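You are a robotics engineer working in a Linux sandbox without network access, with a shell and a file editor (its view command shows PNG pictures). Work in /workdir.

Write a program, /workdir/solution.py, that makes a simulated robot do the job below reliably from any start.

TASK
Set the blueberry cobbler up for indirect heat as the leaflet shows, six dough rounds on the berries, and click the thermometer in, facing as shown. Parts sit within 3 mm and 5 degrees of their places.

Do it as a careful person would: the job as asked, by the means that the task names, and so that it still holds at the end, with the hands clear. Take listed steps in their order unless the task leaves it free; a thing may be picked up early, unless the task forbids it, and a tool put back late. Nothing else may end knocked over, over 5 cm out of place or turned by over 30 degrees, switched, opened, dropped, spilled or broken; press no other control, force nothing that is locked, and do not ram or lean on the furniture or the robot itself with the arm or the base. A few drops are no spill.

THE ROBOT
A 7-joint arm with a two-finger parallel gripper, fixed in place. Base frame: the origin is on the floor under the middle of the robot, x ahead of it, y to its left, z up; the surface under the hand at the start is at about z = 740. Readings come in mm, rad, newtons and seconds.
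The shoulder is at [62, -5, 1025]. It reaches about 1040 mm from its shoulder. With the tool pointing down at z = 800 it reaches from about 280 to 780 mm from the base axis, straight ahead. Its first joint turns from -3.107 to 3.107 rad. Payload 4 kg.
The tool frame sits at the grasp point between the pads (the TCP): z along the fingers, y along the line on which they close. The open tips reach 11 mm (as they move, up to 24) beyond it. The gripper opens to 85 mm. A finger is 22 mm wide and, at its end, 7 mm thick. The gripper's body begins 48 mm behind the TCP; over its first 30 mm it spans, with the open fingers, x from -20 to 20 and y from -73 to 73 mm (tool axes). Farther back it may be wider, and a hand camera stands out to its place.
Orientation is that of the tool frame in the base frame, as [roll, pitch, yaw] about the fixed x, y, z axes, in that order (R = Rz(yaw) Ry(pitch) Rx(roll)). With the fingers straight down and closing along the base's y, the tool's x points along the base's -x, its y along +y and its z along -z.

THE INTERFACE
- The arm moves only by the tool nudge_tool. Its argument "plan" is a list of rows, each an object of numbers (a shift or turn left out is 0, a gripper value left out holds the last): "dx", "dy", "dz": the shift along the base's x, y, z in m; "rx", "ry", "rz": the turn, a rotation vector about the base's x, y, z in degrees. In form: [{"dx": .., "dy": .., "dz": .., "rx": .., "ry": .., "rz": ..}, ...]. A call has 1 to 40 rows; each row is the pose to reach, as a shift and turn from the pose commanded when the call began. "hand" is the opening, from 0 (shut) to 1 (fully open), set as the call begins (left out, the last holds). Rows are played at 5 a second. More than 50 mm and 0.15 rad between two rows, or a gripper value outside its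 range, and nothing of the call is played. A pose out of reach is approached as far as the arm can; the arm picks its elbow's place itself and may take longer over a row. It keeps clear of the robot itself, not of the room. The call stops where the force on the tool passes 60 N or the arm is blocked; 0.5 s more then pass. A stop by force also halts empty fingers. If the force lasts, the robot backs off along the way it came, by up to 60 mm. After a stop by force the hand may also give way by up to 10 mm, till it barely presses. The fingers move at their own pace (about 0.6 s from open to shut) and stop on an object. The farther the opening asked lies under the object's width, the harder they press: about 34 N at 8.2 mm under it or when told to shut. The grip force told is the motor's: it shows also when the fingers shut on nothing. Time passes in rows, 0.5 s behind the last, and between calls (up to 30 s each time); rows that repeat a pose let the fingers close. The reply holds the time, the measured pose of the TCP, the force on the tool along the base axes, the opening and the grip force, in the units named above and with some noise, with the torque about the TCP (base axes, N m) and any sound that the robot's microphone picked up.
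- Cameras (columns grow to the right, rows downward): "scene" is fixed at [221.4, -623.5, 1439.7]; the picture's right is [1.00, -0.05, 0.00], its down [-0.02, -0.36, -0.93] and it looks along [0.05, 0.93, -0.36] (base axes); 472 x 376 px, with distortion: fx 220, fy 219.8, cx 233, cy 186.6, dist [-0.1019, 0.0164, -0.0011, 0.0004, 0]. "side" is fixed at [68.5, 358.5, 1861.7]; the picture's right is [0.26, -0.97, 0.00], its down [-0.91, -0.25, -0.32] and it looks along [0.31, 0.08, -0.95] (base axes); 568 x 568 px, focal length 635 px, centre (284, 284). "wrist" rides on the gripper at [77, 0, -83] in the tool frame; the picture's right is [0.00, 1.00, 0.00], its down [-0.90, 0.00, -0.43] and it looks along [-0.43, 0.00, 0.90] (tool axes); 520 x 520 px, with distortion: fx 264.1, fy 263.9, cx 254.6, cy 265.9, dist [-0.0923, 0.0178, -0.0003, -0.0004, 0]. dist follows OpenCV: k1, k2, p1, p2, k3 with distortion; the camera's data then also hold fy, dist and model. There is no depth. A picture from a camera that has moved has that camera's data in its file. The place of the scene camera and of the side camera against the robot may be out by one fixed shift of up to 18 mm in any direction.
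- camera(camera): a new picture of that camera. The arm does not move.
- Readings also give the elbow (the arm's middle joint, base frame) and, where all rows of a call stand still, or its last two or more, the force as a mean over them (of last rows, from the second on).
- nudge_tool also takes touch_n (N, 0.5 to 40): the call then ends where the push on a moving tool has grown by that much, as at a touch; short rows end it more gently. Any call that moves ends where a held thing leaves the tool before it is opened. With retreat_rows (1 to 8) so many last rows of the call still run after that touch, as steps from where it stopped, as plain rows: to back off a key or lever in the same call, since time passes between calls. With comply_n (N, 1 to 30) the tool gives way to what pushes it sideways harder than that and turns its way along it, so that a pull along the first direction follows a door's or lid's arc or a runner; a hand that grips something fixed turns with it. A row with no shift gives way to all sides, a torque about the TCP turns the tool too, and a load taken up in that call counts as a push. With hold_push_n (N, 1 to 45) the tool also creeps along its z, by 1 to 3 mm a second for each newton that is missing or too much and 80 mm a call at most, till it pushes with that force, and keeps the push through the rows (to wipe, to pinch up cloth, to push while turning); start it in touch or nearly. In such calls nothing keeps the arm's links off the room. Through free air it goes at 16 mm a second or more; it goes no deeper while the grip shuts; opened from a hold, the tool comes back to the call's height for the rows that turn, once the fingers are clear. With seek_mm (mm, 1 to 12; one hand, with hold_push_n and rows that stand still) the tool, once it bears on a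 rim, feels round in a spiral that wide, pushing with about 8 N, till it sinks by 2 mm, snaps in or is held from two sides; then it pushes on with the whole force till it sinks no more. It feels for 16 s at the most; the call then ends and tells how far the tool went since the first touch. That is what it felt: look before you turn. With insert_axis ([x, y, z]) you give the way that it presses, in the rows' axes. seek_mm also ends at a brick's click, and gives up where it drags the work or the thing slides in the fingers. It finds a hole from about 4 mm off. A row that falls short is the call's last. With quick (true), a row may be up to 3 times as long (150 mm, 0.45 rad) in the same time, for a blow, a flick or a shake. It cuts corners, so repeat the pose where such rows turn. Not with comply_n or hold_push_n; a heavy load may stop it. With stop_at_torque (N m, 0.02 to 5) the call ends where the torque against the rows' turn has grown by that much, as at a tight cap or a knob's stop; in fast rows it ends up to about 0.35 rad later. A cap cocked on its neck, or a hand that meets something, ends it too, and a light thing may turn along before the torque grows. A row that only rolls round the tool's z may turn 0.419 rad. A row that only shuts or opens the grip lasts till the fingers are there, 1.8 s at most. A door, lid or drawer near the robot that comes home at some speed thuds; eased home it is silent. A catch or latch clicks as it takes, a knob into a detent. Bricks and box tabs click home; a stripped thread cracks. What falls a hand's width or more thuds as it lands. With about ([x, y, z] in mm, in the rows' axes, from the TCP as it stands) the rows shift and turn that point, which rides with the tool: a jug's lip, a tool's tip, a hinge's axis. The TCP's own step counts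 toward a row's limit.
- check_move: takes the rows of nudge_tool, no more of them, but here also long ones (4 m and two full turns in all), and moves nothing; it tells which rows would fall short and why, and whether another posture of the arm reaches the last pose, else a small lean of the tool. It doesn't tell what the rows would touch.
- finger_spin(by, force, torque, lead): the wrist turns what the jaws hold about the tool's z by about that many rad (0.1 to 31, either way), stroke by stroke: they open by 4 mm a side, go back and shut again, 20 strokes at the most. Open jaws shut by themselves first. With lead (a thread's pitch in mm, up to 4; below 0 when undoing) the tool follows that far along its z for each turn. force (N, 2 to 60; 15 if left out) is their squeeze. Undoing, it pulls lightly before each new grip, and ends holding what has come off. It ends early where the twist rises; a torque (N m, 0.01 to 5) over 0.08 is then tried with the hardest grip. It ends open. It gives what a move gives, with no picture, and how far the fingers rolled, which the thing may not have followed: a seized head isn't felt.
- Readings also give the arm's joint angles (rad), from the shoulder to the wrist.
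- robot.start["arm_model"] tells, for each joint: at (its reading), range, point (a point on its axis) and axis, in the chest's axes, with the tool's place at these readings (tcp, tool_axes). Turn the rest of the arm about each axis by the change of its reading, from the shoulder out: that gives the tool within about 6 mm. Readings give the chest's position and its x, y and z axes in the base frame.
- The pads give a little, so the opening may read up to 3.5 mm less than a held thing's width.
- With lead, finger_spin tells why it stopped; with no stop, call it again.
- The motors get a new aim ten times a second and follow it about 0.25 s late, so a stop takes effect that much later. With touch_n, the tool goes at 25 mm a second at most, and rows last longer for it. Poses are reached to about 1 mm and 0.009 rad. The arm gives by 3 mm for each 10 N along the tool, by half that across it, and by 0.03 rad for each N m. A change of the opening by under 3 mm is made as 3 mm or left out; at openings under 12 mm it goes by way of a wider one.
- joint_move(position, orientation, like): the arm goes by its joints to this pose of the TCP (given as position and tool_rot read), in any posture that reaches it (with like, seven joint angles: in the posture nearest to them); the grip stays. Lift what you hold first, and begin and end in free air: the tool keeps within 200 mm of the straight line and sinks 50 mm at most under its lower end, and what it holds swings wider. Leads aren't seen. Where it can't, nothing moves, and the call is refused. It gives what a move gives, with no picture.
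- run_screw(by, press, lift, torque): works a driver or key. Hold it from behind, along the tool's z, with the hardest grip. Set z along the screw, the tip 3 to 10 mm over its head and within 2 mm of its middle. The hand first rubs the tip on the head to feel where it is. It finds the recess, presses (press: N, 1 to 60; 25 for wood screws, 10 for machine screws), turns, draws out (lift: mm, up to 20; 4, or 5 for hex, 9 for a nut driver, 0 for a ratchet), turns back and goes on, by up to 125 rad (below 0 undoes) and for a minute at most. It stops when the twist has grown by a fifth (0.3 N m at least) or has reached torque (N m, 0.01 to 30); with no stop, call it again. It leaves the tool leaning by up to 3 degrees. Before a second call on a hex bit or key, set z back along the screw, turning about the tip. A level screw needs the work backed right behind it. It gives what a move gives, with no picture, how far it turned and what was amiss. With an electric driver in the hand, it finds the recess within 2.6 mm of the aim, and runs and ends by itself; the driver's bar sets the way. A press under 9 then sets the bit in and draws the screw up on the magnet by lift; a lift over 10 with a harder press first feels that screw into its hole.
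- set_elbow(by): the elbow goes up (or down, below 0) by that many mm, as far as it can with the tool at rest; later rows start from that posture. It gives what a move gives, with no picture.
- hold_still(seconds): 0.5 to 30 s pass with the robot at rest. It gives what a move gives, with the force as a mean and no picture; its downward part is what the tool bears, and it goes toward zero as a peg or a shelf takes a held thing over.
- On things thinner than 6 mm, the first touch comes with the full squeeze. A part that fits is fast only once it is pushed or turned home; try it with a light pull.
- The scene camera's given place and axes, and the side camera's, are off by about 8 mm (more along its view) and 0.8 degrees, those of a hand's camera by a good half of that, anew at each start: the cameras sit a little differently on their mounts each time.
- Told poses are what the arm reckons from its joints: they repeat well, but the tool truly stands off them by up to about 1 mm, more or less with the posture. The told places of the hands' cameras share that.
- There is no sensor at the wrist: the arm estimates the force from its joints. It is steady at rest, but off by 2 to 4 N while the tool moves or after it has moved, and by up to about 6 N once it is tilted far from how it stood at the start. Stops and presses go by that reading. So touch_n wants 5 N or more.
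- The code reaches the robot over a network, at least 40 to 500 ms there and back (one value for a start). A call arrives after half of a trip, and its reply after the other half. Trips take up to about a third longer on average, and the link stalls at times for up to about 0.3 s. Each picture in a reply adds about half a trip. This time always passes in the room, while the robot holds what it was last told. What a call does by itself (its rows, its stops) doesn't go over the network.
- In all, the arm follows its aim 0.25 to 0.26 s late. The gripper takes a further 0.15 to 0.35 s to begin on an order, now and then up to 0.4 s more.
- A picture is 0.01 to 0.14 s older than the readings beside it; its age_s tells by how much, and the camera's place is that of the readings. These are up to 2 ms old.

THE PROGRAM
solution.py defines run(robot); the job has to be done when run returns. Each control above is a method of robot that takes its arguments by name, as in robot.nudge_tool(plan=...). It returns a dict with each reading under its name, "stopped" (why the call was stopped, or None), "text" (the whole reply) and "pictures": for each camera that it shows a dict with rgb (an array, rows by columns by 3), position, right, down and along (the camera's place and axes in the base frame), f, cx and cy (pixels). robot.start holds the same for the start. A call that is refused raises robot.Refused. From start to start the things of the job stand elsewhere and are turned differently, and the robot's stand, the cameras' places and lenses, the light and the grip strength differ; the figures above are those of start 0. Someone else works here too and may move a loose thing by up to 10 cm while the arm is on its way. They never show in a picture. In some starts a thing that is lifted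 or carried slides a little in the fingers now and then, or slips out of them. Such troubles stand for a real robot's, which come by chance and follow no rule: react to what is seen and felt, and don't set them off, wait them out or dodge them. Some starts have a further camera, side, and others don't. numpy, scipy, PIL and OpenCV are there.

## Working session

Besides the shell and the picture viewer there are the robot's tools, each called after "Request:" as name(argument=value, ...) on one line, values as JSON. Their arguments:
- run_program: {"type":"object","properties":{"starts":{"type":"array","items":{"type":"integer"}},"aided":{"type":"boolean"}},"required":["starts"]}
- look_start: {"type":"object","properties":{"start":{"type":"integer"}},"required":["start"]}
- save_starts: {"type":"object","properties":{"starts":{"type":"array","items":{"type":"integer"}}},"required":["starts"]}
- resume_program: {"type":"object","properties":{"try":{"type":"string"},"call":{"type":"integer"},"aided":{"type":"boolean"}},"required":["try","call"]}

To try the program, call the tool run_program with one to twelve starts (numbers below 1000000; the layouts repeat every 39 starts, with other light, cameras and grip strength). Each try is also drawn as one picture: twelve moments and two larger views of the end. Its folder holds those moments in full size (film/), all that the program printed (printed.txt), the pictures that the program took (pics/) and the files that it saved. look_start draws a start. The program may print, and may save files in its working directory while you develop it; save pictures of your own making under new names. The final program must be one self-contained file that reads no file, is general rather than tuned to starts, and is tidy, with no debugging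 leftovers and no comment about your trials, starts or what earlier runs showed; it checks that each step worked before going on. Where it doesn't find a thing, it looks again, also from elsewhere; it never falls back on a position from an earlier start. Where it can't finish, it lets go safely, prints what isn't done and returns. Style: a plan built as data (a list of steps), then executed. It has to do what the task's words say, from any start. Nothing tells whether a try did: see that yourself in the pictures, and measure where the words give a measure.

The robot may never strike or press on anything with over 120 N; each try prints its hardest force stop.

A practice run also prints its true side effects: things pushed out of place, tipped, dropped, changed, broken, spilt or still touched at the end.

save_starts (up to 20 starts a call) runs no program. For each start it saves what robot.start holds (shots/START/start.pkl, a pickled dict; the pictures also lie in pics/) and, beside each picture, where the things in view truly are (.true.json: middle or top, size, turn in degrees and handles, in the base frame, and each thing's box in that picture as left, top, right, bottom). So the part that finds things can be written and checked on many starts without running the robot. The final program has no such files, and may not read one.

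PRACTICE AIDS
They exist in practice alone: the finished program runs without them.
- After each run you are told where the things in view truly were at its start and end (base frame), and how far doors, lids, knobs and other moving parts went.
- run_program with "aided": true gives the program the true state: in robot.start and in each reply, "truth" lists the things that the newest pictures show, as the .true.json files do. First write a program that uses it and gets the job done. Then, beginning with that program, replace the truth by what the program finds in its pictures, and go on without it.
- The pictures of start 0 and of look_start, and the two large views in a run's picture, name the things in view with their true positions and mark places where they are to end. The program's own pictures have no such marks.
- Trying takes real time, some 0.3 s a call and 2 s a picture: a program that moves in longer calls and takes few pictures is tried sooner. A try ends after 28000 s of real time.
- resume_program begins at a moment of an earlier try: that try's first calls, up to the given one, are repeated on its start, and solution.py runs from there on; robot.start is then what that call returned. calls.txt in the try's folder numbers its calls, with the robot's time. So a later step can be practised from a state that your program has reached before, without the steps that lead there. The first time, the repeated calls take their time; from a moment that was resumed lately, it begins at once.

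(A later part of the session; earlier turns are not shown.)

```bash
cd /workdir; cat src/p1_geometry.py src/p2_vision.py
```

```text
"""Sets the blueberry cobbler up for indirect heat, as the leaflet shows.

Lengths are in mm and angles in degrees (joint angles in rad). A pose is a 4 x 4 matrix in the base frame.
"""
from collections import namedtuple
from contextlib import suppress
from functools import lru_cache
from itertools import product

import cv2
import numpy as np
from scipy import fft
from scipy.optimize import least_squares
from scipy.spatial.transform import Rotation


# ---------------------------------------------------------------------------------------------------- geometry

def vec(*values):
    return np.array(values, float)


UP = vec(0, 0, 1)


def unit(v):
    return v / (np.linalg.norm(v, axis=-1, keepdims=True) + 1e-12)


def wrap(angle):
    return (angle + 180) % 360 - 180


def heading(v):
    return np.degrees(np.arctan2(v[1], v[0]))


def shift(x=0., y=0., z=0.):
    pose = np.eye(4)
    pose[:3, 3] = x, y, z
    return pose


def turn(axis, angle):
    """A turn about "x", "y", "z" or a vector."""
    axis = np.eye(3)["xyz".index(axis)] if isinstance(axis, str) else unit(axis)
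    pose = np.eye(4)
    pose[:3, :3] = cv2.Rodrigues(axis * np.radians(angle))[0]
    return pose


def twist(step):
    """The pose made of a shift (three values) and a rotation vector in degrees (three more)."""
    pose = shift(*step[:3])
    pose[:3, :3] = cv2.Rodrigues(np.radians(step[3:]))[0]
    return pose


def about(point, pose):
    """The motion `pose`, carried out about `point`."""
    return shift(*point) @ pose @ shift(*-point)


def inverse(pose):
    return np.linalg.inv(pose)


def apply(pose, points):
    return np.asarray(points, float) @ pose[:3, :3].T + pose[:3, 3]


def place(pose):
    return pose[:3, 3]


def yaw(pose):
    return heading(pose[:3, 0])


def tilt(pose):
    return np.degrees(np.arccos(np.clip(pose[2, 2], -1, 1)))


def level(pose):
    return shift(*place(pose)) @ turn("z", yaw(pose))


def rotation_between(a, b):
    """The rotation vector, in degrees about the base's axes, that turns pose a to pose b."""
    return Rotation.from_matrix(b[:3, :3] @ a[:3, :3].T).as_rotvec(degrees=True)


def gap(a, b):
    """Distance and angle between two poses."""
    return np.linalg.norm(place(a) - place(b)), np.linalg.norm(rotation_between(a, b))


def blend(a, b, share):
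    pose = twist(np.r_[0, 0, 0, rotation_between(a, b) * share]) @ a
    pose[:3, 3] = place(a) + (place(b) - place(a)) * share
    return pose


# ---------------------------------------------------------------------------------------------------- the robot

SHOULDER = vec(60, 0, 1024.8)
UPPER_ARM, FOREARM, WRIST_TO_TCP = 420.8, 314.3, 309.5
FULL_OPENING = 85.
CAMERA_TILT = 25.5
CAMERA = shift(77, 0, -83) @ turn("y", -CAMERA_TILT) @ turn("z", 90)


def bearing(point):
    return heading(point - SHOULDER)


def joints_for(tool):
    """The joint angles for a tool pose, with the elbow straight up."""
    w = place(tool) - WRIST_TO_TCP * tool[:3, 2] - SHOULDER
    q1 = np.arctan2(w[1], w[0])
    q4 = np.arccos(np.clip((w @ w - UPPER_ARM ** 2 - FOREARM ** 2) / (2 * UPPER_ARM * FOREARM), -1, 1))
    q2 = np.arctan2(np.hypot(w[0], w[1]), w[2]) - np.arctan2(FOREARM * np.sin(q4), UPPER_ARM + FOREARM * np.cos(q4))
    m = (turn("z", np.degrees(q1)) @ turn("y", np.degrees(q2 + q4))).T @ tool @ turn("z", 180)
    return vec(q1, q2, 0, q4, -np.arctan2(m[1, 2], m[0, 2]), np.arccos(np.clip(m[2, 2], -1, 1)),
               -np.arctan2(m[2, 1], -m[2, 0]))


def tool_at(joints):
    q = np.degrees(joints)
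    return (shift(*SHOULDER) @ turn("z", q[0]) @ turn("y", q[1]) @ shift(z=UPPER_ARM) @ turn("z", -q[2])
            @ turn("y", q[3]) @ shift(z=FOREARM) @ turn("z", -q[4]) @ turn("y", q[5]) @ turn("z", 180 - q[6])
            @ shift(z=WRIST_TO_TCP))


def ease(tool):
    """How far, in rad, the arm stays from the ends of its comfortable range at this pose. Below 0: out of reach."""
    q = joints_for(tool)
    return min(q[3] - .4, 2.45 - q[3], 2.0 - abs(q[4]), q[5] - .2, 1.98 - q[5], 2.8 - abs(q[6]))


def hand(towards, lean=0.):
    """The tool pointing down with its camera on the side `towards`, the fingers leaning that way by `lean`."""
    return turn("z", towards) @ turn("y", -lean) @ turn("x", 180)


def fingertip(opening):
    """How far the fingertips reach beyond the TCP."""
    return 10.3 + 57.15 * (np.sqrt(1 - ((opening / 2 - 5) / 57.15) ** 2) - .755)


def finger_sections(opening):
    """Cross-sections of a finger and its linkage: z, half the width in x, inner y and outer y."""
    y, z = opening / 2, fingertip(opening)
    return np.array([(z, 11, y, y + 7), (z - 3.6, 11, y, y + 7), (z - 10, 11, y, y + 13.5), (z - 32, 11, y, y + 14),
                     (z - 38, 14, y, y + 17), (z - 56, 14, y - 4, y + 31), (-62, 20, 0, y / 2 + 52), (-78, 20, 0, 45)])


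# ---------------------------------------------------------------------------------------------------- pictures

def warmth(rgb):
    return 250 * (rgb[..., :1] - rgb[..., 2:]) / (rgb.sum(-1, keepdims=True) + 40)


CUES = {
    "dark": lambda rgb: -rgb.mean(-1, keepdims=True),
    "bright": lambda rgb: rgb[..., :2].mean(-1, keepdims=True),
    "steel": lambda rgb: 2 * rgb[..., 2:],
    "dough": lambda rgb: rgb @ np.float32([[-.8], [2.1], [-.9]]),
    "warm": warmth,
    "blue": lambda rgb: -warmth(rgb),
    "any": lambda rgb: rgb / 3 ** .5,
}


def sample(image, pixels):
    """The picture's values at any array of pixel places; channels make the last axis."""
    flat = pixels.reshape(-1, pixels.shape[-2], 2).astype(np.float32)
    values = cv2.remap(image, flat, None, cv2.INTER_LINEAR, borderMode=cv2.BORDER_REPLICATE)
    return values.reshape(*pixels.shape[:-1], -1)


class Shot:
    """A picture of the wrist camera. `mount` is how the camera truly sits, against its told pose."""

    def __init__(self, picture, opening, mount):
        self.rgb = np.asarray(picture["rgb"], np.float32)
        self.focal = vec(picture["f"], picture.get("fy", picture["f"]))
        self.centre = vec(picture["cx"], picture["cy"])
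        self.distortion = vec(*picture.get("dist", np.zeros(5)))
        self.told = shift(*picture["position"])
        self.told[:3, :3] = Rotation.from_matrix(np.c_[picture["right"], picture["down"], picture["along"]]).as_matrix()
        self.tool = self.told @ inverse(CAMERA)
        self.opening = opening
        self.slopes = {}
        self.seat(mount)

    def seat(self, mount):
        """Takes on the camera's mount (None while unknown) and masks the hand out."""
        self.pose = self.told if mount is None else self.told @ mount
        self.eye = place(self.pose)
        self.free = np.zeros(self.rgb.shape[:2], np.uint8)
        self.free[5:-5, 5:-5] = 1
        rim = 56 if mount is None else 9
        blocks = [[(x, y, z) for x in (-24, 24) for y in (-40, 40) for z in (-48, -70)]]
        sections = finger_sections(self.opening)[:-1]
        for side in (-1, 1):
            for pair in zip(sections, sections[1:]):
                blocks.append([(x * half, side * y, z) for z, half, *ys in pair for y in ys for x in (-1, 1)])
        for block in blocks:
            hull = cv2.convexHull(self.project(apply(self.tool, block)).astype(np.int32))
            cv2.fillConvexPoly(self.free, hull, 0)
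            cv2.polylines(self.free, [hull], True, 0, rim)

    def project(self, points):
        c = (points - self.eye) @ self.pose[:3, :3]
        x, y = (c[..., i] / np.maximum(c[..., 2], 1) for i in (0, 1))
        k1, k2, p1, p2, k3 = self.distortion
        r2 = np.minimum(x * x + y * y, 4)
        g = 1 + r2 * (k1 + r2 * (k2 + r2 * k3))
        return self.centre + self.focal * np.stack([x * g + 2 * p1 * x * y + p2 * (r2 + 2 * x * x),
                                                    y * g + 2 * p2 * x * y + p1 * (r2 + 2 * y * y)], -1)

    def rays(self, pixels):
        """The lines of sight through pixels, in the camera's axes."""
        flat = ((pixels - self.centre) / self.focal).reshape(-1, 1, 2)
        ideal = cv2.undistortPointsIter(flat, np.eye(3), self.distortion, None, None, (3, 30, 1e-9))[:, 0]
        return unit(np.c_[ideal, np.ones(len(ideal))])

    def shows(self, pixels):
        column, row = (np.clip(pixels[..., i], 0, self.free.shape[1 - i] - 1).astype(int) for i in (0, 1))
        return self.free[row, column] > 0

    def colours(self, points):
        """The colours of those of the points that are in view."""
        pixels = self.project(points)
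        return sample(self.rgb, pixels)[self.shows(pixels)]

    def slope(self, cue, pixels, normals):
        """How steeply the cue falls along `normals`; for "any", how steeply the colour changes."""
        if cue not in self.slopes:
            image = cv2.GaussianBlur(CUES[cue](self.rgb), (0, 0), .6)
            self.slopes[cue] = [cv2.Sobel(image, cv2.CV_32F, *order, scale=-1 / 8) for order in ((1, 0), (0, 1))]
        fall = sum(sample(self.slopes[cue][i], pixels) * normals[:, None, i, None] for i in (0, 1))
        return np.linalg.norm(fall, axis=-1) if cue == "any" else fall[..., 0]


# ---------------------------------------------------------------------------------------------------- shapes

# Points along a part's edges, each with the edge's direction and the way outwards, in which the `cue` falls. A `rib`
# of that half-width falls on both sides. The edge is only seen where the line of sight, outwards over upwards, has
# a slope within `view`.
Edges = namedtuple("Edges", "points along outward cue rib view")
Shape = namedtuple("Shape", "name edges size symmetry")
ALWAYS, FROM_INSIDE = (-np.inf, np.inf), (-np.inf, 0)


def line(a, b, cue, rib=0., view=ALWAYS, spacing=6.):
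    a, b = vec(*a), vec(*b)
    count = max(2, int(np.linalg.norm(b - a) / spacing))
    along = np.tile(unit(b - a), (count, 1))
    points = a + (b - a) * ((np.arange(count) + .5) / count)[:, None]
    return Edges(points, along, unit(np.cross(along, UP)), cue, rib, view)


def arc(centre, radius, cue, rib=0., view=ALWAYS, span=(0, 360), spacing=2.):
    count = max(2, int(np.radians(span[1] - span[0]) * radius / spacing))
    angle = np.radians(span[0] + (span[1] - span[0]) * (np.arange(count) + .5) / count)
    outward = np.c_[np.cos(angle), np.sin(angle), 0 * angle]
    return Edges(vec(*centre) + radius * outward, np.cross(UP, outward), outward, cue, rib, view)


def join(*pieces):
    return Edges(*(np.vstack([piece[i] for piece in pieces]) for i in range(3)), *pieces[0][3:])


def outline(a, b, z, corner, *style):
    """A rectangle of half-sizes a and b with round corners."""
    pieces = []
    for k, (x, y) in enumerate([(a, b), (b, a)] * 2):
        quarter = turn("z", 90 * k)
        pieces.append(line(*apply(quarter, [(x, corner - y, z), (x, y - corner, z)]), *style, spacing=4.))
        if corner:
            middle = apply(quarter, (x - corner, y - corner, z))
            pieces.append(arc(middle, corner, *style, span=(90 * k, 90 * k + 90), spacing=4.))
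    return join(*pieces)


GRATE_TOP, SOCKET_TOP = 18., 34.
SOCKET_PLACE = vec(131, -78, SOCKET_TOP)
GRATE = Shape("grate", [
    outline(145.7, 95.9, 16.6, 0, "dark", 0, FROM_INSIDE),
    join(*[line((x, -62, 17.6), (x, 62, 17.6), "steel", 4.5, spacing=12.) for x in np.arange(-6, 7) * 20.1]),
], (146, 96, 26), 180)
SOCKET = Shape("socket", [arc((0, 0, 0), 10.3, "any", spacing=1.5), arc((0, 0, -2.2), 3.3, "dark", spacing=.8)],
               (11, 11, 0), 0)
SHIELD = Shape("heat shield", [
    outline(112.2, 77.2, 19.6, 9, "warm", 0, FROM_INSIDE),
    outline(113.5, 78.5, 19.8, 10, "bright", 1.1),
], (115, 80, 20), 180)
TRIVET = Shape("trivet", [
    outline(107, 72, 25.2, 0, "any", 1.4),
    join(*[line((x, -66, 28.2), (x, 66, 28.2), "any", 1.3, spacing=8.) for x in np.arange(-4, 5) * 22]),
], (110, 75, 30), 180)
DISH = Shape("dish", [
    outline(91, 62.7, 48.7, 21, "blue", 2.6),
    join(*[line((x, -14, 46), (x, 14, 46), "blue", 4., spacing=4.) for x in (-121, 121)],
         *[line((97 * s, y, 46), (110 * s, y, 46), "blue", 4., spacing=4.) for s in (-1, 1) for y in (-24, 24)]),
], (127, 65, 52), 180)
ROUND = Shape("dough round", [
    arc((0, 0, 19.8), 20.7, "dough", 0, (-np.inf, -.2)),
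    arc((0, 0, 12), 22, "dough", 0, (-.2, .12)),
    arc((0, 0, 2.8), 21.1, "dough", 0, (.12, np.inf)),
    arc((0, 0, 20.1), 20, "bright", 0, (.15, np.inf)),
], (22, 22, 20), 0)
ROUND_FROM_AFAR = ROUND._replace(edges=[arc((0, 0, 19.5), 21, "dough")])
DIAL = Shape("dial", [arc((0, 0, 7), 21.3, "any")], (23, 23, 7), 0)
STEM = [line((25, 0, 0), (34, 0, 0), "any", 3.8, spacing=.7), line((42, 0, 0), (51, 0, 0), "any", 2.8, spacing=.7),
        join(*[line((38, 4.5 * s, 1), (38, 7.5 * s, 1), "any", 2.3, spacing=.5) for s in (-1, 1)])]
THERMOMETER = Shape("thermometer", DIAL.edges + STEM, (54, 23, 7), 360)
BOARD = Shape("board", [outline(115, 65, 7.5, 0, "warm")], (115, 65, 8), 180)
BLOCK = Shape("block", [outline(30, 30, 22, 0, "any"), arc((0, 0, 22), 4, "dark", spacing=1.5)], (30, 30, 22), 90)
SHEET = [(-210, 0, 0), (210, 0, 0), (210, 135, 265), (-210, 135, 265)]
LEAFLET = Shape("leaflet", [line(SHEET[i], SHEET[(i + 1) % 4], "steel", spacing=12.) for i in range(4)],
                (210, 30, 265), 360)
LEAFLET_FOOT = LEAFLET._replace(edges=LEAFLET.edges[:1])


# ---------------------------------------------------------------------------------------------------- finding things

# `support` is the share of the edge in view that the pictures bear out, `doubt` the worst error to expect of the place.
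Sighting = namedtuple("Sighting", "pose support doubt")
Match = namedtuple("Match", "shot points normals found weight")

FLAT = vec(30, 30, .01, .01, .01, 15)
LOOSE = vec(30, 30, 10, 15, 15, 15)


def hidden(eye, points, blockers):
    """Which of the points lie behind the top of one of the blockers, given as (pose, size)."""
    behind = np.zeros(len(points), bool)
    for pose, (a, b, top) in blockers:
        start, ends = apply(inverse(pose), eye), apply(inverse(pose), points)
        share = (top - start[2]) / np.minimum(ends[:, 2] - start[2], -1e-6)
        cross = start + (ends - start) * share[:, None]
        behind |= (share < 1) & (abs(cross[:, 0]) < a + 2) & (abs(cross[:, 1]) < b + 2)
    return behind


def match_edges(shot, edges, pose, reach, blockers=()):
    """Looks for each edge point in the picture, up to `reach` pixels to either side of where it should be."""
    points, along, outward = apply(pose, edges.points), edges.along @ pose[:3, :3].T, edges.outward @ pose[:3, :3].T
    pixels = shot.project(points)
    way = unit(shot.project(points + along) - pixels)
    normals = np.c_[way[:, 1], -way[:, 0]]
    normals *= np.where(((shot.project(points + outward) - pixels) * normals).sum(1) < 0, -1, 1)[:, None]
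    across = unit(np.cross(along, points - shot.eye))
    half = abs(((shot.project(points + edges.rib * across) - pixels) * normals).sum(1))[:, None]
    seen = shot.shows(pixels + normals * (half + 1)) & shot.shows(pixels - normals * (half + 1))
    seen &= ~hidden(shot.eye, points, blockers)
    sight = shot.eye - points
    slant = (sight * outward).sum(1) / np.maximum(sight @ pose[:3, 2], 1e-6)
    seen &= (edges.view[0] < slant) & (slant < edges.view[1])
    if not seen.any():
        return None
    pixels, normals, half = pixels[seen], normals[seen], half[seen]
    steps = np.arange(-reach - .5, reach + .6, .5)
    strength = shot.slope(edges.cue, pixels[:, None] + normals[:, None] * (steps + half)[..., None], normals)
    if edges.rib:
        other = shot.slope(edges.cue, pixels[:, None] + normals[:, None] * (steps - half)[..., None], -normals)
        strength = (np.sqrt(np.maximum(strength, 0) + 1) + np.sqrt(np.maximum(other, 0) + 1)) ** 2 / 4 - 1
    peaks = (strength[:, 1:-1] >= strength[:, :-2]) & (strength[:, 1:-1] > strength[:, 2:])
    best = np.argmax(peaks * strength[:, 1:-1] / (1 + (steps[1:-1] / reach) ** 2), 1)
    rows = np.arange(len(best))
    left, top, right = (strength[rows, best + k] for k in range(3))
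    offset = steps[best + 1] + np.clip(.25 * (left - right) / np.minimum(left - 2 * top + right, -1e-6), -.5, .5)
    weight = peaks[rows, best] * np.clip((top - 1.5) / 3, 0, 1)
    return Match(shot, edges.points[seen], normals, (pixels * normals).sum(1) + offset, weight)


def misses(matches, pose):
    return np.concatenate([(m.shot.project(apply(pose, m.points)) * m.normals).sum(1) - m.found for m in matches])


def fit(shape, shots, guess, freedom=FLAT, reach=6., blockers=()):
    """Moves a shape from `guess` onto its edges in the pictures. `freedom` tells how far it may be off, in its own
    axes: three shifts and three turns."""
    step = np.zeros(6)
    while True:
        matches = [match_edges(shot, edges, guess @ twist(step), reach, blockers)
                   for shot in shots for edges in shape.edges]
        matches = [m for m in matches if m is not None]
        if not matches:
            return Sighting(guess, 0., np.inf)
        weight = np.concatenate([m.weight for m in matches])
        miss = misses(matches, guess @ twist(step))
        slopes = np.stack([misses(matches, guess @ twist(step + .05 * e)) - miss for e in np.eye(6)], 1) / .05
        change = np.zeros(6)
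        for _ in range(4):
            trust = weight / (1 + ((miss + slopes @ change) / (reach / 3.5)) ** 2) ** 2
            normal = slopes.T * trust @ slopes + np.diag(freedom ** -2.)
            change = -np.linalg.solve(normal, slopes.T @ (trust * miss) + step / freedom ** 2)
        step += change
        if reach <= 2:
            support = np.mean(weight * (abs(miss + slopes @ change) < 1))
            doubt = np.sqrt(np.linalg.eigvalsh(np.linalg.inv(normal)[:3, :3]).max())
            return Sighting(guess @ twist(step), support, doubt)
        reach *= .8


def plan_view(shots, cue, centre, extent, cell):
    """The direction of the cue's edges, as complex numbers, on a level grid about `centre`."""
    ticks = np.arange(-extent, extent, cell)
    grid = centre + np.stack([*np.meshgrid(ticks, ticks), np.zeros((len(ticks),) * 2)], -1)
    total, weights = 0, 1e-9
    for shot in shots:
        pixels = shot.project(grid)
        image = cv2.GaussianBlur(sample(cv2.GaussianBlur(CUES[cue](shot.rgb), (0, 0), .6), pixels), (0, 0), .6)
        fall = -(cv2.Sobel(image, cv2.CV_32F, 1, 0) + 1j * cv2.Sobel(image, cv2.CV_32F, 0, 1)) / 8
        if cue == "any":
            fall = (fall ** 2).sum(-1)
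        sharpness = (shot.eye[2] - centre[2]) * 300 ** 2 / np.linalg.norm(grid - shot.eye, axis=-1) ** 3
        weight = shot.shows(pixels) * sharpness ** 2
        total = total + weight * fall / (abs(fall) + (16 if cue == "any" else 4))
        weights = weights + weight
    return total / weights


def search(shape, shots, centre, radius, count, taken=()):
    """The likeliest level poses of a shape whose origin lies within `radius` of `centre`, at its height, and not in
    one of the `taken` places, given as (pose, size)."""
    cell = 3. if max(shape.size) > 80 else 2.
    extent = radius + np.hypot(*shape.size[:2]) + 10
    top = centre + UP * shape.edges[0].points[0, 2]
    views = {cue: plan_view(shots, cue, top, extent, cell) for cue in {edges.cue for edges in shape.edges}}
    side = len(next(iter(views.values())))
    size = (fft.next_fast_len(side),) * 2
    spectra = {cue: fft.fft2(view.astype(np.complex64), size) for cue, view in views.items()}
    best, angles = np.full((side, side), -1.), np.zeros((side, side))
    for angle in np.arange(0, max(shape.symmetry, 1), 1.2 * np.degrees(cell / np.hypot(*shape.size[:2])) * 1.5):
        product = 0
        for edges in shape.edges:
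            spin = np.exp(1j * np.radians(angle))
            points, outward = (spin * (v[:, 0] + 1j * v[:, 1]) for v in (edges.points, edges.outward))
            template = np.zeros(size, np.complex64)
            for way in (outward, -outward) if edges.rib else (outward,):
                cells = (points + edges.rib * way) / cell
                index = np.round(cells.imag).astype(int), np.round(cells.real).astype(int)
                np.add.at(template, index, (way ** 2 if edges.cue == "any" else way) / (2 if edges.rib else 1))
            product = product + spectra[edges.cue] * np.conj(fft.fft2(template))
        score = fft.ifft2(product).real[:side, :side]
        angles[score > best] = angle
        best = np.maximum(best, score)
    x, y = np.meshgrid(*[np.arange(side) * cell - extent] * 2)
    best[np.hypot(x, y) > radius] = -1
    for pose, size in taken:
        local = apply(inverse(pose), centre + np.stack([x, y, 0 * x], -1))
        best[(abs(local[..., :2]) < vec(*size[:2]) + min(shape.size[:2]) / 2).all(-1)] = -1
    poses = []
    for _ in range(count):
        at = np.unravel_index(best.argmax(), best.shape)
        if best[at] <= 0:
            break
        poses.append(shift(*centre + (x[at], y[at], 0)) @ turn("z", angles[at]))
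        best[np.hypot(x - x[at], y - y[at]) < 15] = -1
    return poses


def best_shots(shots, shape, pose, count):
    """The shots that show a shape at this pose largest and most complete."""
    points = apply(pose, shape.edges[0].points)

    def worth(shot):
        sight = shot.eye - place(pose)
        return shot.shows(shot.project(points)).mean() ** 3 * sight[2] / np.linalg.norm(sight) ** 3
    return sorted(shots, key=worth, reverse=True)[:count]


def best_fit(shape, shots, guesses, *how):
    return max((fit(shape, shots, guess, *how) for guess in guesses), key=lambda sighting: sighting.support,
               default=Sighting(None, 0., np.inf))


def top_colours(shot, pose, height, radius):
    rings = [arc((0, 0, height), radius * share, "any", spacing=1.).points for share in (.25, .5, .75, 1)]
    return shot.colours(apply(pose, np.vstack(rings)))


def is_dough(shot, pose):
    colours = top_colours(shot, pose, 20, 12)
    if not len(colours):
        return False
    red, green, blue = np.median(colours, 0)
    return green - blue > .13 * green and red - green < .8 * (green - blue)


def shows_print(shot, pose):
    """Whether the thermometer's side that the pose calls its top is the printed one rather than the plain back."""
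    grey = top_colours(shot, pose, 7, 16).mean(1)
    return np.percentile(abs(np.diff(grey)), 93) > .08 * np.median(grey)


def plain_discs(shot, radius, height):
    """Poses that a plain disc at about this height would have, if it were one of the smooth ovals in the picture."""
    image = cv2.GaussianBlur(shot.rgb, (0, 0), .8)
    rough = np.linalg.norm([cv2.Sobel(image, cv2.CV_32F, *order, scale=1 / 8) for order in ((1, 0), (0, 1))], axis=(0, 3))
    poses = []
    for limit in (2.5, 5):
        smooth = cv2.morphologyEx(np.uint8(rough < limit) * shot.free, cv2.MORPH_OPEN, np.ones((3, 3), np.uint8))
        for contour in cv2.findContours(smooth, cv2.RETR_LIST, cv2.CHAIN_APPROX_NONE)[0]:
            if not 40 < len(contour) < 400:
                continue
            rays = shot.rays(contour[:, 0].astype(float)) @ shot.pose[:3, :3].T
            sight = unit(rays.mean(0))
            far = (height - shot.eye[2]) / sight[2]
            if not 0 < far < 600:
                continue
            u = unit(np.cross(sight, (1, 0, 0)))
            v = np.cross(sight, u)
            flat = far * rays / (rays @ sight)[:, None] @ np.c_[u, v]
            (x, y), axes, angle = cv2.fitEllipse(flat.astype(np.float32))
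            aligned = np.exp(-1j * np.radians(angle)) * (flat - (x, y)) @ (1, 1j)
            ragged = np.std(2 * np.hypot(aligned.real / axes[0], aligned.imag / axes[1]))
            minor, major = vec(*axes) + 4 * far / shot.focal[0]
            if ragged > .08 or abs(major / 2 / radius - 1) > .15:
                continue
            aside = (u * np.cos(np.radians(angle)) + v * np.sin(np.radians(angle))) * np.sqrt(major ** 2 - minor ** 2)
            poses += [shift(*shot.eye + far * sight + x * u + y * v)
                      @ turn(np.cross(UP, normal), np.degrees(np.arccos(normal[2])))
                      for normal in (unit(side * aside - minor * sight) for side in (-1, 1)) if normal[2] > .6]
    return poses


def aim_stem(shots, dial):
    """Turns a lying thermometer about its dial to where the stem shows best, and tells how well it shows."""
    poses = np.array([dial @ turn("z", a) @ turn("y", b) for a in range(0, 360, 3) for b in (-8, 0, 8)])
    if tilt(dial) > 22:
        poses = poses[poses[:, 2, 0] > .85 * np.sin(np.radians(tilt(dial)))]
    total = 0
    for shot in shots:
        contrasts = []
        for edges in STEM:
            points = edges.points @ poses[:, :3, :3].transpose(0, 2, 1) + poses[:, None, :3, 3]
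            along = edges.along @ poses[:, :3, :3].transpose(0, 2, 1)
            aside = unit(np.cross(along, points - shot.eye)) * (edges.rib + 2.2)
            middle, left, right = (sample(shot.rgb, shot.project(points + k * aside)) for k in (0, 1, -1))
            ridge = np.maximum(((middle - left) * (middle - right)).sum(-1), 0) ** .5
            contrast = np.minimum(3 * ridge / ((middle + left + right).mean(-1) + 1), .6)
            contrasts.append((contrast * shot.shows(shot.project(points))).mean(1))
        total = total + np.mean(np.sqrt(contrasts), 0) ** 2 / len(shots)
    return poses[total.argmax()], total.max()


def fit_thermometer(shots, guess):
    """Fits a lying thermometer: the dial first, then the stem."""
    dial = fit(DIAL, shots, guess, vec(10, 10, 5, 5, 5, .01), 5.)
    pose, stem = aim_stem(shots, dial.pose)
    whole = fit(THERMOMETER, shots, pose, vec(10, 10, 5, 2, 2, 5), 3.)
    return whole._replace(support=(dial.support + whole.support) / 2 * min(stem / .25, 1))
```

```bash
cd /workdir; cat src/p2z_calib.py src/p3_room.py src/p4_arm.py src/p5_parts.py
```

```text
# ---------------------------------------------------------------------------------------------------- the camera's mount

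def common_features(shots):
    """Features seen in two shots: the numbers of the shots and the lines of sight in each."""
    sift, matcher, features, pairs = cv2.SIFT_create(900, contrastThreshold=.02, enable_precise_upscale=True), cv2.BFMatcher(), {}, []
    for i, shot in enumerate(shots):
        keys, looks = sift.detectAndCompute(shot.rgb.mean(-1).astype(np.uint8), shot.free)
        if len(keys) < 10:
            continue
        rays = shot.rays(np.array([key.pt for key in keys]))
        for j, (other_rays, other_looks) in features.items():
            pairs += [(i, j, rays[m.queryIdx], other_rays[m.trainIdx])
                      for m, second in matcher.knnMatch(looks, other_looks, 2) if m.distance < .7 * second.distance]
        features[i] = rays, looks
    return [np.array(column) for column in zip(*pairs)]


def find_mount(shots):
    """How the camera sits on the hand, from what several shots have in common."""
    first, second, rays_a, rays_b = common_features(shots)
    told = np.array([shot.told for shot in shots])

    def crossings(poses, use):
        """By how many pixels each pair of lines of sight misses, how far off the nearer end is, and at what angle."""
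        i, j = first[use], second[use]
        a, b = np.einsum("nij,nj->ni", poses[i, :3, :3], rays_a[use]), np.einsum("nij,nj->ni", poses[j, :3, :3], rays_b[use])
        base, normal = poses[j, :3, 3] - poses[i, :3, 3], np.cross(a, b)
        sine = np.linalg.norm(normal, axis=1) + 1e-9
        far_a, far_b = ((np.cross(base, ray) * normal).sum(1) / sine ** 2 for ray in (b, a))
        return (base * normal).sum(1) / sine / (np.hypot(far_a, far_b) + 1e-9) * shots[0].focal[0], np.minimum(far_a, far_b), sine

    miss, far, sine = crossings(told, slice(None))
    use = np.flatnonzero((abs(miss) < 20) & (far > 100) & (far < 900) & (sine > .1))
    step = np.zeros(6)
    for scale in (5, 2, 1):
        step = least_squares(lambda s: crossings(told @ twist(s), use)[0], step, loss="cauchy", f_scale=scale).x
    use = use[abs(crossings(told @ twist(step), use)[0]) < 1.2]
    use = use[::len(use) // 2500 + 1]

    def errors(x):
        """Each told pose may itself be slightly off: x holds the mount and then six values a shot."""
        slips = np.array([twist(slip * vec(.5, .5, .5, .05, .05, .05)) for slip in x[6:].reshape(-1, 6)])
        return np.r_[np.tanh(2 * crossings(told @ slips @ twist(x[:6]), use)[0]), x[6:], x[:6] / vec(8, 8, 8, 1, 1, 1)]
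    return twist(least_squares(errors, np.r_[step, np.zeros(6 * len(shots))], max_nfev=15).x[:6])


# ---------------------------------------------------------------------------------------------------- room to move

# A box with round upright corners; with a `wall`, only a ring of that thickness.
Solid = namedtuple("Solid", "pose half corner wall")


def slab(a, b, bottom, top, corner=0., wall=0., at=(0, 0)):
    return Solid(shift(*at, (bottom + top) / 2), vec(a, b, (top - bottom) / 2), corner, wall)


def posed(pose, solids):
    return [solid._replace(pose=pose @ solid.pose) for solid in solids]


def box_distance(excess):
    return np.linalg.norm(np.maximum(excess, 0), axis=-1) + np.minimum(excess.max(-1), 0)


def distance(solid, points):
    """How far the points lie outside a solid; inside it, below 0."""
    excess = abs((points - place(solid.pose)) @ solid.pose[:3, :3]) - solid.half
    sideways = box_distance(excess[..., :2] + solid.corner) - solid.corner
    if solid.wall:
        sideways = abs(sideways + solid.wall / 2) - solid.wall / 2
    return box_distance(np.stack([sideways, excess[..., 2]], -1))


def clearances(points, solids, horizon=60.):
    """The least distance of the points from each of the solids, as far as the horizon."""
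    points = points.reshape(-1, 3)
    gaps = []
    for solid in solids:
        reach = abs(solid.pose[:3, :3]) @ solid.half + horizon
        near = points[(abs(points - place(solid.pose)) < reach).all(1)]
        gaps.append(min(distance(solid, near).min(), horizon) if len(near) else horizon)
    return np.array(gaps)


def surface(solids, spacing):
    """Points all over the outside of the solids."""
    clouds = []
    for solid in solids:
        ticks = [np.linspace(-half, half, int(np.ceil(2 * half / spacing)) + 1) for half in solid.half]
        points = np.stack(np.meshgrid(*ticks), -1).reshape(-1, 3)
        points = points[(abs(points) > solid.half - 1e-6).any(1)]
        inner = np.clip(points[:, :2], solid.corner - solid.half[:2], solid.half[:2] - solid.corner)
        beyond = points[:, :2] - inner
        points[:, :2] = inner + unit(beyond) * np.minimum(np.linalg.norm(beyond, axis=1, keepdims=True), solid.corner)
        clouds.append(apply(solid.pose, points))
    return np.vstack(clouds)


HAND_BODY = surface([slab(46, 46, -350, -78, 46), slab(21, 17, -115, -77, at=(82, 0)),
                     slab(20, 20, -130, -85, at=(-37, 0)), slab(40, 46, -180, -125, 15, at=(40, 0))], 24)


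@lru_cache
def hand_points(opening):
    """Points all over the hand, in the tool's frame."""
    sections = finger_sections(opening)
    sections = np.vstack([sections, (sections[1:] + sections[:-1]) / 2])
    return np.vstack([HAND_BODY, [(x * half, side * y, z) for z, half, *ys in sections for y in ys
                                  for x in (-1, -.5, 0, .5, 1) for side in (-1, 1)]])


def swept(poses, points):
    return np.array([apply(pose, points) for pose in poses])


def backed(tool, by):
    """The tool drawn back as nearly upwards as it can go without the pads moving across their faces."""
    closing = tool[:3, 1]
    return shift(*by * unit(UP - closing[2] * closing)) @ tool


def risk(tool, opening, solids):
    """How awkward and tight it is to work at this pose: infinite where it is out of reach or the hand won't fit."""
    slack = min(ease(tool), ease(backed(tool, 60)))
    if slack < -.2:
        return np.inf
    gaps = clearances(apply(tool, hand_points(opening)), solids, 25.)
    if gaps.min() < 0:
        return np.inf
    return np.exp(-gaps / 3).sum() + .3 * np.exp(-slack / .1) + .02 * abs(joints_for(tool)[6])


# ---------------------------------------------------------------------------------------------------- the arm

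class Trouble(Exception):
    """Something didn't go as planned. The step may be tried again."""


ROW_KEYS = "dx", "dy", "dz", "rx", "ry", "rz"
ROWS_A_SECOND, MOST_ROWS, TURN_SPEED = 5, 40, 38.


class Arm:
    def __init__(self, robot):
        self.robot = robot
        self.mount = None
        self.read(robot.start)

    def read(self, reply):
        self.reply = reply
        self.pose = shift(*reply["position"])
        self.pose[:3, :3] = Rotation.from_euler("xyz", reply["tool_rot"]).as_matrix()
        self.joints = vec(*reply["joint angles"])
        self.opening = reply["opening"]

    def shoot(self):
        reply = self.robot.camera(camera="wrist")
        shot = Shot(reply["pictures"]["wrist"], self.opening, self.mount)
        dev_shot(self, reply, shot)  #dev
        return shot

    def nudge(self, poses, **options):
        """Plays the poses as rows and tells whether they ran to their end."""
        rows = [np.r_[(place(pose) - place(self.pose)) / 1000, rotation_between(self.pose, pose)] for pose in poses]
        self.read(self.robot.nudge_tool(plan=[dict(zip(ROW_KEYS, map(float, row))) for row in rows], **options))
        dev_nudge(self, poses, options)  #dev
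        return not self.reply["stopped"] and "out of reach" not in self.reply["text"]

    def follow(self, poses, speed=200., **options):
        """Goes through the poses, starting and stopping gently, and tells whether it got to the last."""
        poses = [self.pose, *poses]
        legs = [gap(a, b) for a, b in zip(poses, poses[1:])]
        clock = np.cumsum([0] + [max(length / speed, angle / TURN_SPEED, 1e-3) for length, angle in legs])
        needed = 1.5 * ROWS_A_SECOND * clock[-1]
        calls = int(np.ceil(needed / (MOST_ROWS - 1)))
        beats = np.linspace(0, 1, int(np.ceil(needed / calls)) + 1)[1:]
        for call in range(calls):
            times = (call + beats ** 2 * (3 - 2 * beats)) / calls * clock[-1]
            marks = np.minimum(np.interp(times, clock, range(len(poses))), len(legs) - 1e-9)
            rows = [blend(poses[int(mark)], poses[int(mark) + 1], mark % 1) for mark in marks]
            if not self.nudge(rows + rows[-1:], **options):
                return False
        return True

    def go(self, *poses, speed=200., **options):
        if not self.follow(poses, speed, **options):
            raise Trouble(f"the arm stopped short ({self.reply['stopped'] or 'out of reach'})")

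    def swing(self, goal):
        """Goes by the joints to the posture with the elbow straight up."""
        joints = joints_for(goal)
        angles = Rotation.from_matrix(goal[:3, :3]).as_euler("xyz")
        try:
            self.read(self.robot.joint_move(position=place(goal).tolist(), orientation=angles.tolist(),
                                            like=joints.tolist()))
        except self.robot.Refused:
            log("joint_move refused", place(goal), joints)  #dev
            self.go(*[tool_at(q) for q in np.linspace(self.joints, joints, 30)[1:]])
        if gap(self.pose, goal)[0] > 15:
            raise Trouble("the arm didn't get where it was sent")

    def set_opening(self, opening):
        self.nudge([self.pose] * 3, hand=opening / FULL_OPENING)

    def heard_click(self):
        return any(word in line for line in self.reply["text"].splitlines() if line.startswith("heard")
                   for word in ("snap", "click"))


# ---------------------------------------------------------------------------------------------------- parts and grips

# `tool` is the tool's pose in the part's frame. The fingers come in at the opening `enter`, are told to go to `shut`,
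# then read within `reads`, and let go at `leave`.
Grip = namedtuple("Grip", "tool enter shut reads leave cost")
LEANS = (0, 12, -12, 24, 35, 45)
UPRIGHT = turn("y", 90)


def pads(orientation, spot, width, ahead=0.):
    """The tool with its fingertips, `width` apart, at `spot`, and then moved `ahead` along their ends."""
    return shift(*spot) @ orientation @ shift(x=ahead, z=-fingertip(width))


def sine(angle):
    return np.sin(np.radians(angle))


SHIELD_GRIPS = [
    Grip(pads(hand(along + back, lean), (*wall, 5 + abs(sine(lean)) * (11 - 12 * abs(sine(lean)))), 3, 12 * sine(lean)),
         25, 0, (1.5, 7), 25, cost + abs(lean) / 150)
    for wall, along, cost in (((0, -78.5), 0, 0), ((113.5, 0), 90, .3)) for back in (0, 180) for lean in LEANS]
TRIVET_GRIPS = [Grip(pads(hand(90, lean), (0, 0, 22), 48), 55, 30, (44, 51), 55, abs(lean) / 100) for lean in LEANS]
DISH_GRIPS = [
    Grip(pads(turn("x", 8) @ hand(towards, lean), (0, -60, 34.5 + 11 * abs(sine(lean))), 4),
         25, 0, (2, 9), 25, abs(lean) / 40)
    for towards in (0, 180) for lean in (0, 10, -10, 20)]
ROUND_GRIPS = [Grip(pads(hand(0, lean), (0, 0, 12), 41, 8 * sine(lean)), enter, 41, (38, 44), 46.5, cost + abs(lean) / 100)
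               for enter, cost in ((58, 0), (50, .3)) for lean in LEANS]
RIM_GRIPS = [Grip(pads(hand(towards, lean), (0, 0, max(-3.5, 11 * abs(sine(lean)) - 10)), 46, 7 * sine(lean)),
                  enter, 30, (42, 49), 58, cost + abs(lean) / 100 + abs(sine(towards)) / 4)
             for enter, cost in ((60, 0), (53, .3)) for towards in (0, 25, -25, 180, 155, -155, 45, -45, 135, -135)
             for lean in (*LEANS, 55, 65)]
STANDING_GRIPS = [Grip(pads(hand(0, lean), (7, 0, 2.5), 46), 60, 30, (42, 49), 60, cost) for lean, cost in ((50, 0), (42, .2))]
FACE_GRIPS = [Grip(inverse(UPRIGHT) @ pads(hand(towards, lean), (0, 0, 7), 14), 34, 0, (11, 18), 34, abs(lean) / 60)
              for towards in (90, -90) for lean in (0, 12, -12, 24)]

# `afar` is the shape to search for and `sure` the support that counts as seen. `levels` are the heights over the table
# at which the part may lie flat. `slip` is how far it may shift and turn in the fingers.
Part = namedtuple("Part", "shape afar sure levels solids grips slip", defaults=((), None))
SLIP = vec(6, 6, 6, 8, 8, 4)

GRATE_PART = Part(GRATE, GRATE, .5, (0,), [
    slab(146, 96, 0, GRATE_TOP), slab(10.5, 10.5, 0, SOCKET_TOP, 10.5, at=SOCKET_PLACE[:2]),
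    *[slab(14, 14, 0, 26, at=(x - 14, y)) for x in (-110, 110) for y in (-75, 75)]])
SHIELD_PART = Part(SHIELD, SHIELD, .7, (0, 18), [slab(115, 80, 0, 3, 10), slab(115, 80, 0, 20, 10, 3)], SHIELD_GRIPS, SLIP)
TRIVET_PART = Part(TRIVET, TRIVET, .7, (0, 22), [slab(109.5, 74.5, 0, 30)], TRIVET_GRIPS, SLIP)
DISH_PART = Part(DISH, DISH, .48, (0, 52), [
    slab(88, 59, 0, 34, 20), slab(94, 65.5, 0, 50.5, 24, 5.7), *[slab(15, 28, 42, 50, at=(x, 0)) for x in (-112, 112)]],
    DISH_GRIPS, SLIP)
ROUND_PART = Part(ROUND, ROUND_FROM_AFAR, .5, (0, 8, 86), [slab(22, 22, 0, 20, 22)], ROUND_GRIPS, vec(4, 2, 2, 3, 4, .01))
THERMOMETER_PART = Part(THERMOMETER, DIAL, .62, (7.7, 15.7, 25.7), [
    slab(23, 23, -7.5, 7.5, 23), slab(16, 4, -4, 4, at=(38, 0)), slab(3, 8, -7.5, 7.5, at=(38, 0))],
    RIM_GRIPS, vec(4, 1, 4, 1, 8, 5))
BOARD_PART = Part(BOARD, BOARD, .45, (0,), [slab(115, 65, 0, 8)])
BLOCK_PART = Part(BLOCK, BLOCK, .85, (0,), [slab(30, 30, 0, 22)])
LEAFLET_PART = Part(LEAFLET, LEAFLET_FOOT, .7, (2,), [
    Solid(turn("x", 63) @ shift(0, 149, -20), vec(214, 152, 22), 0, 0), slab(214, 60, 0, 140, at=(0, 135))])


class Thing:
    """A part on the table. `spot` is its place on the grate once its turn has come."""

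    def __init__(self, part, pose=None):
        self.part, self.pose, self.spot = part, pose, None
        self.name = part.shape.name
        self.small = min(part.shape.size[:2]) < 30

    def solids(self):
        return posed(self.pose, self.part.solids)

    def top(self):
        return apply(self.pose, (0, 0, self.part.shape.size[2]))

    def footprint(self):
        return self.pose, self.part.shape.size

    def spins(self):
        """The turns that leave the thing looking the same."""
        return [turn("z", angle) for angle in np.arange(0, 360, self.part.shape.symmetry or 7.5)]
```

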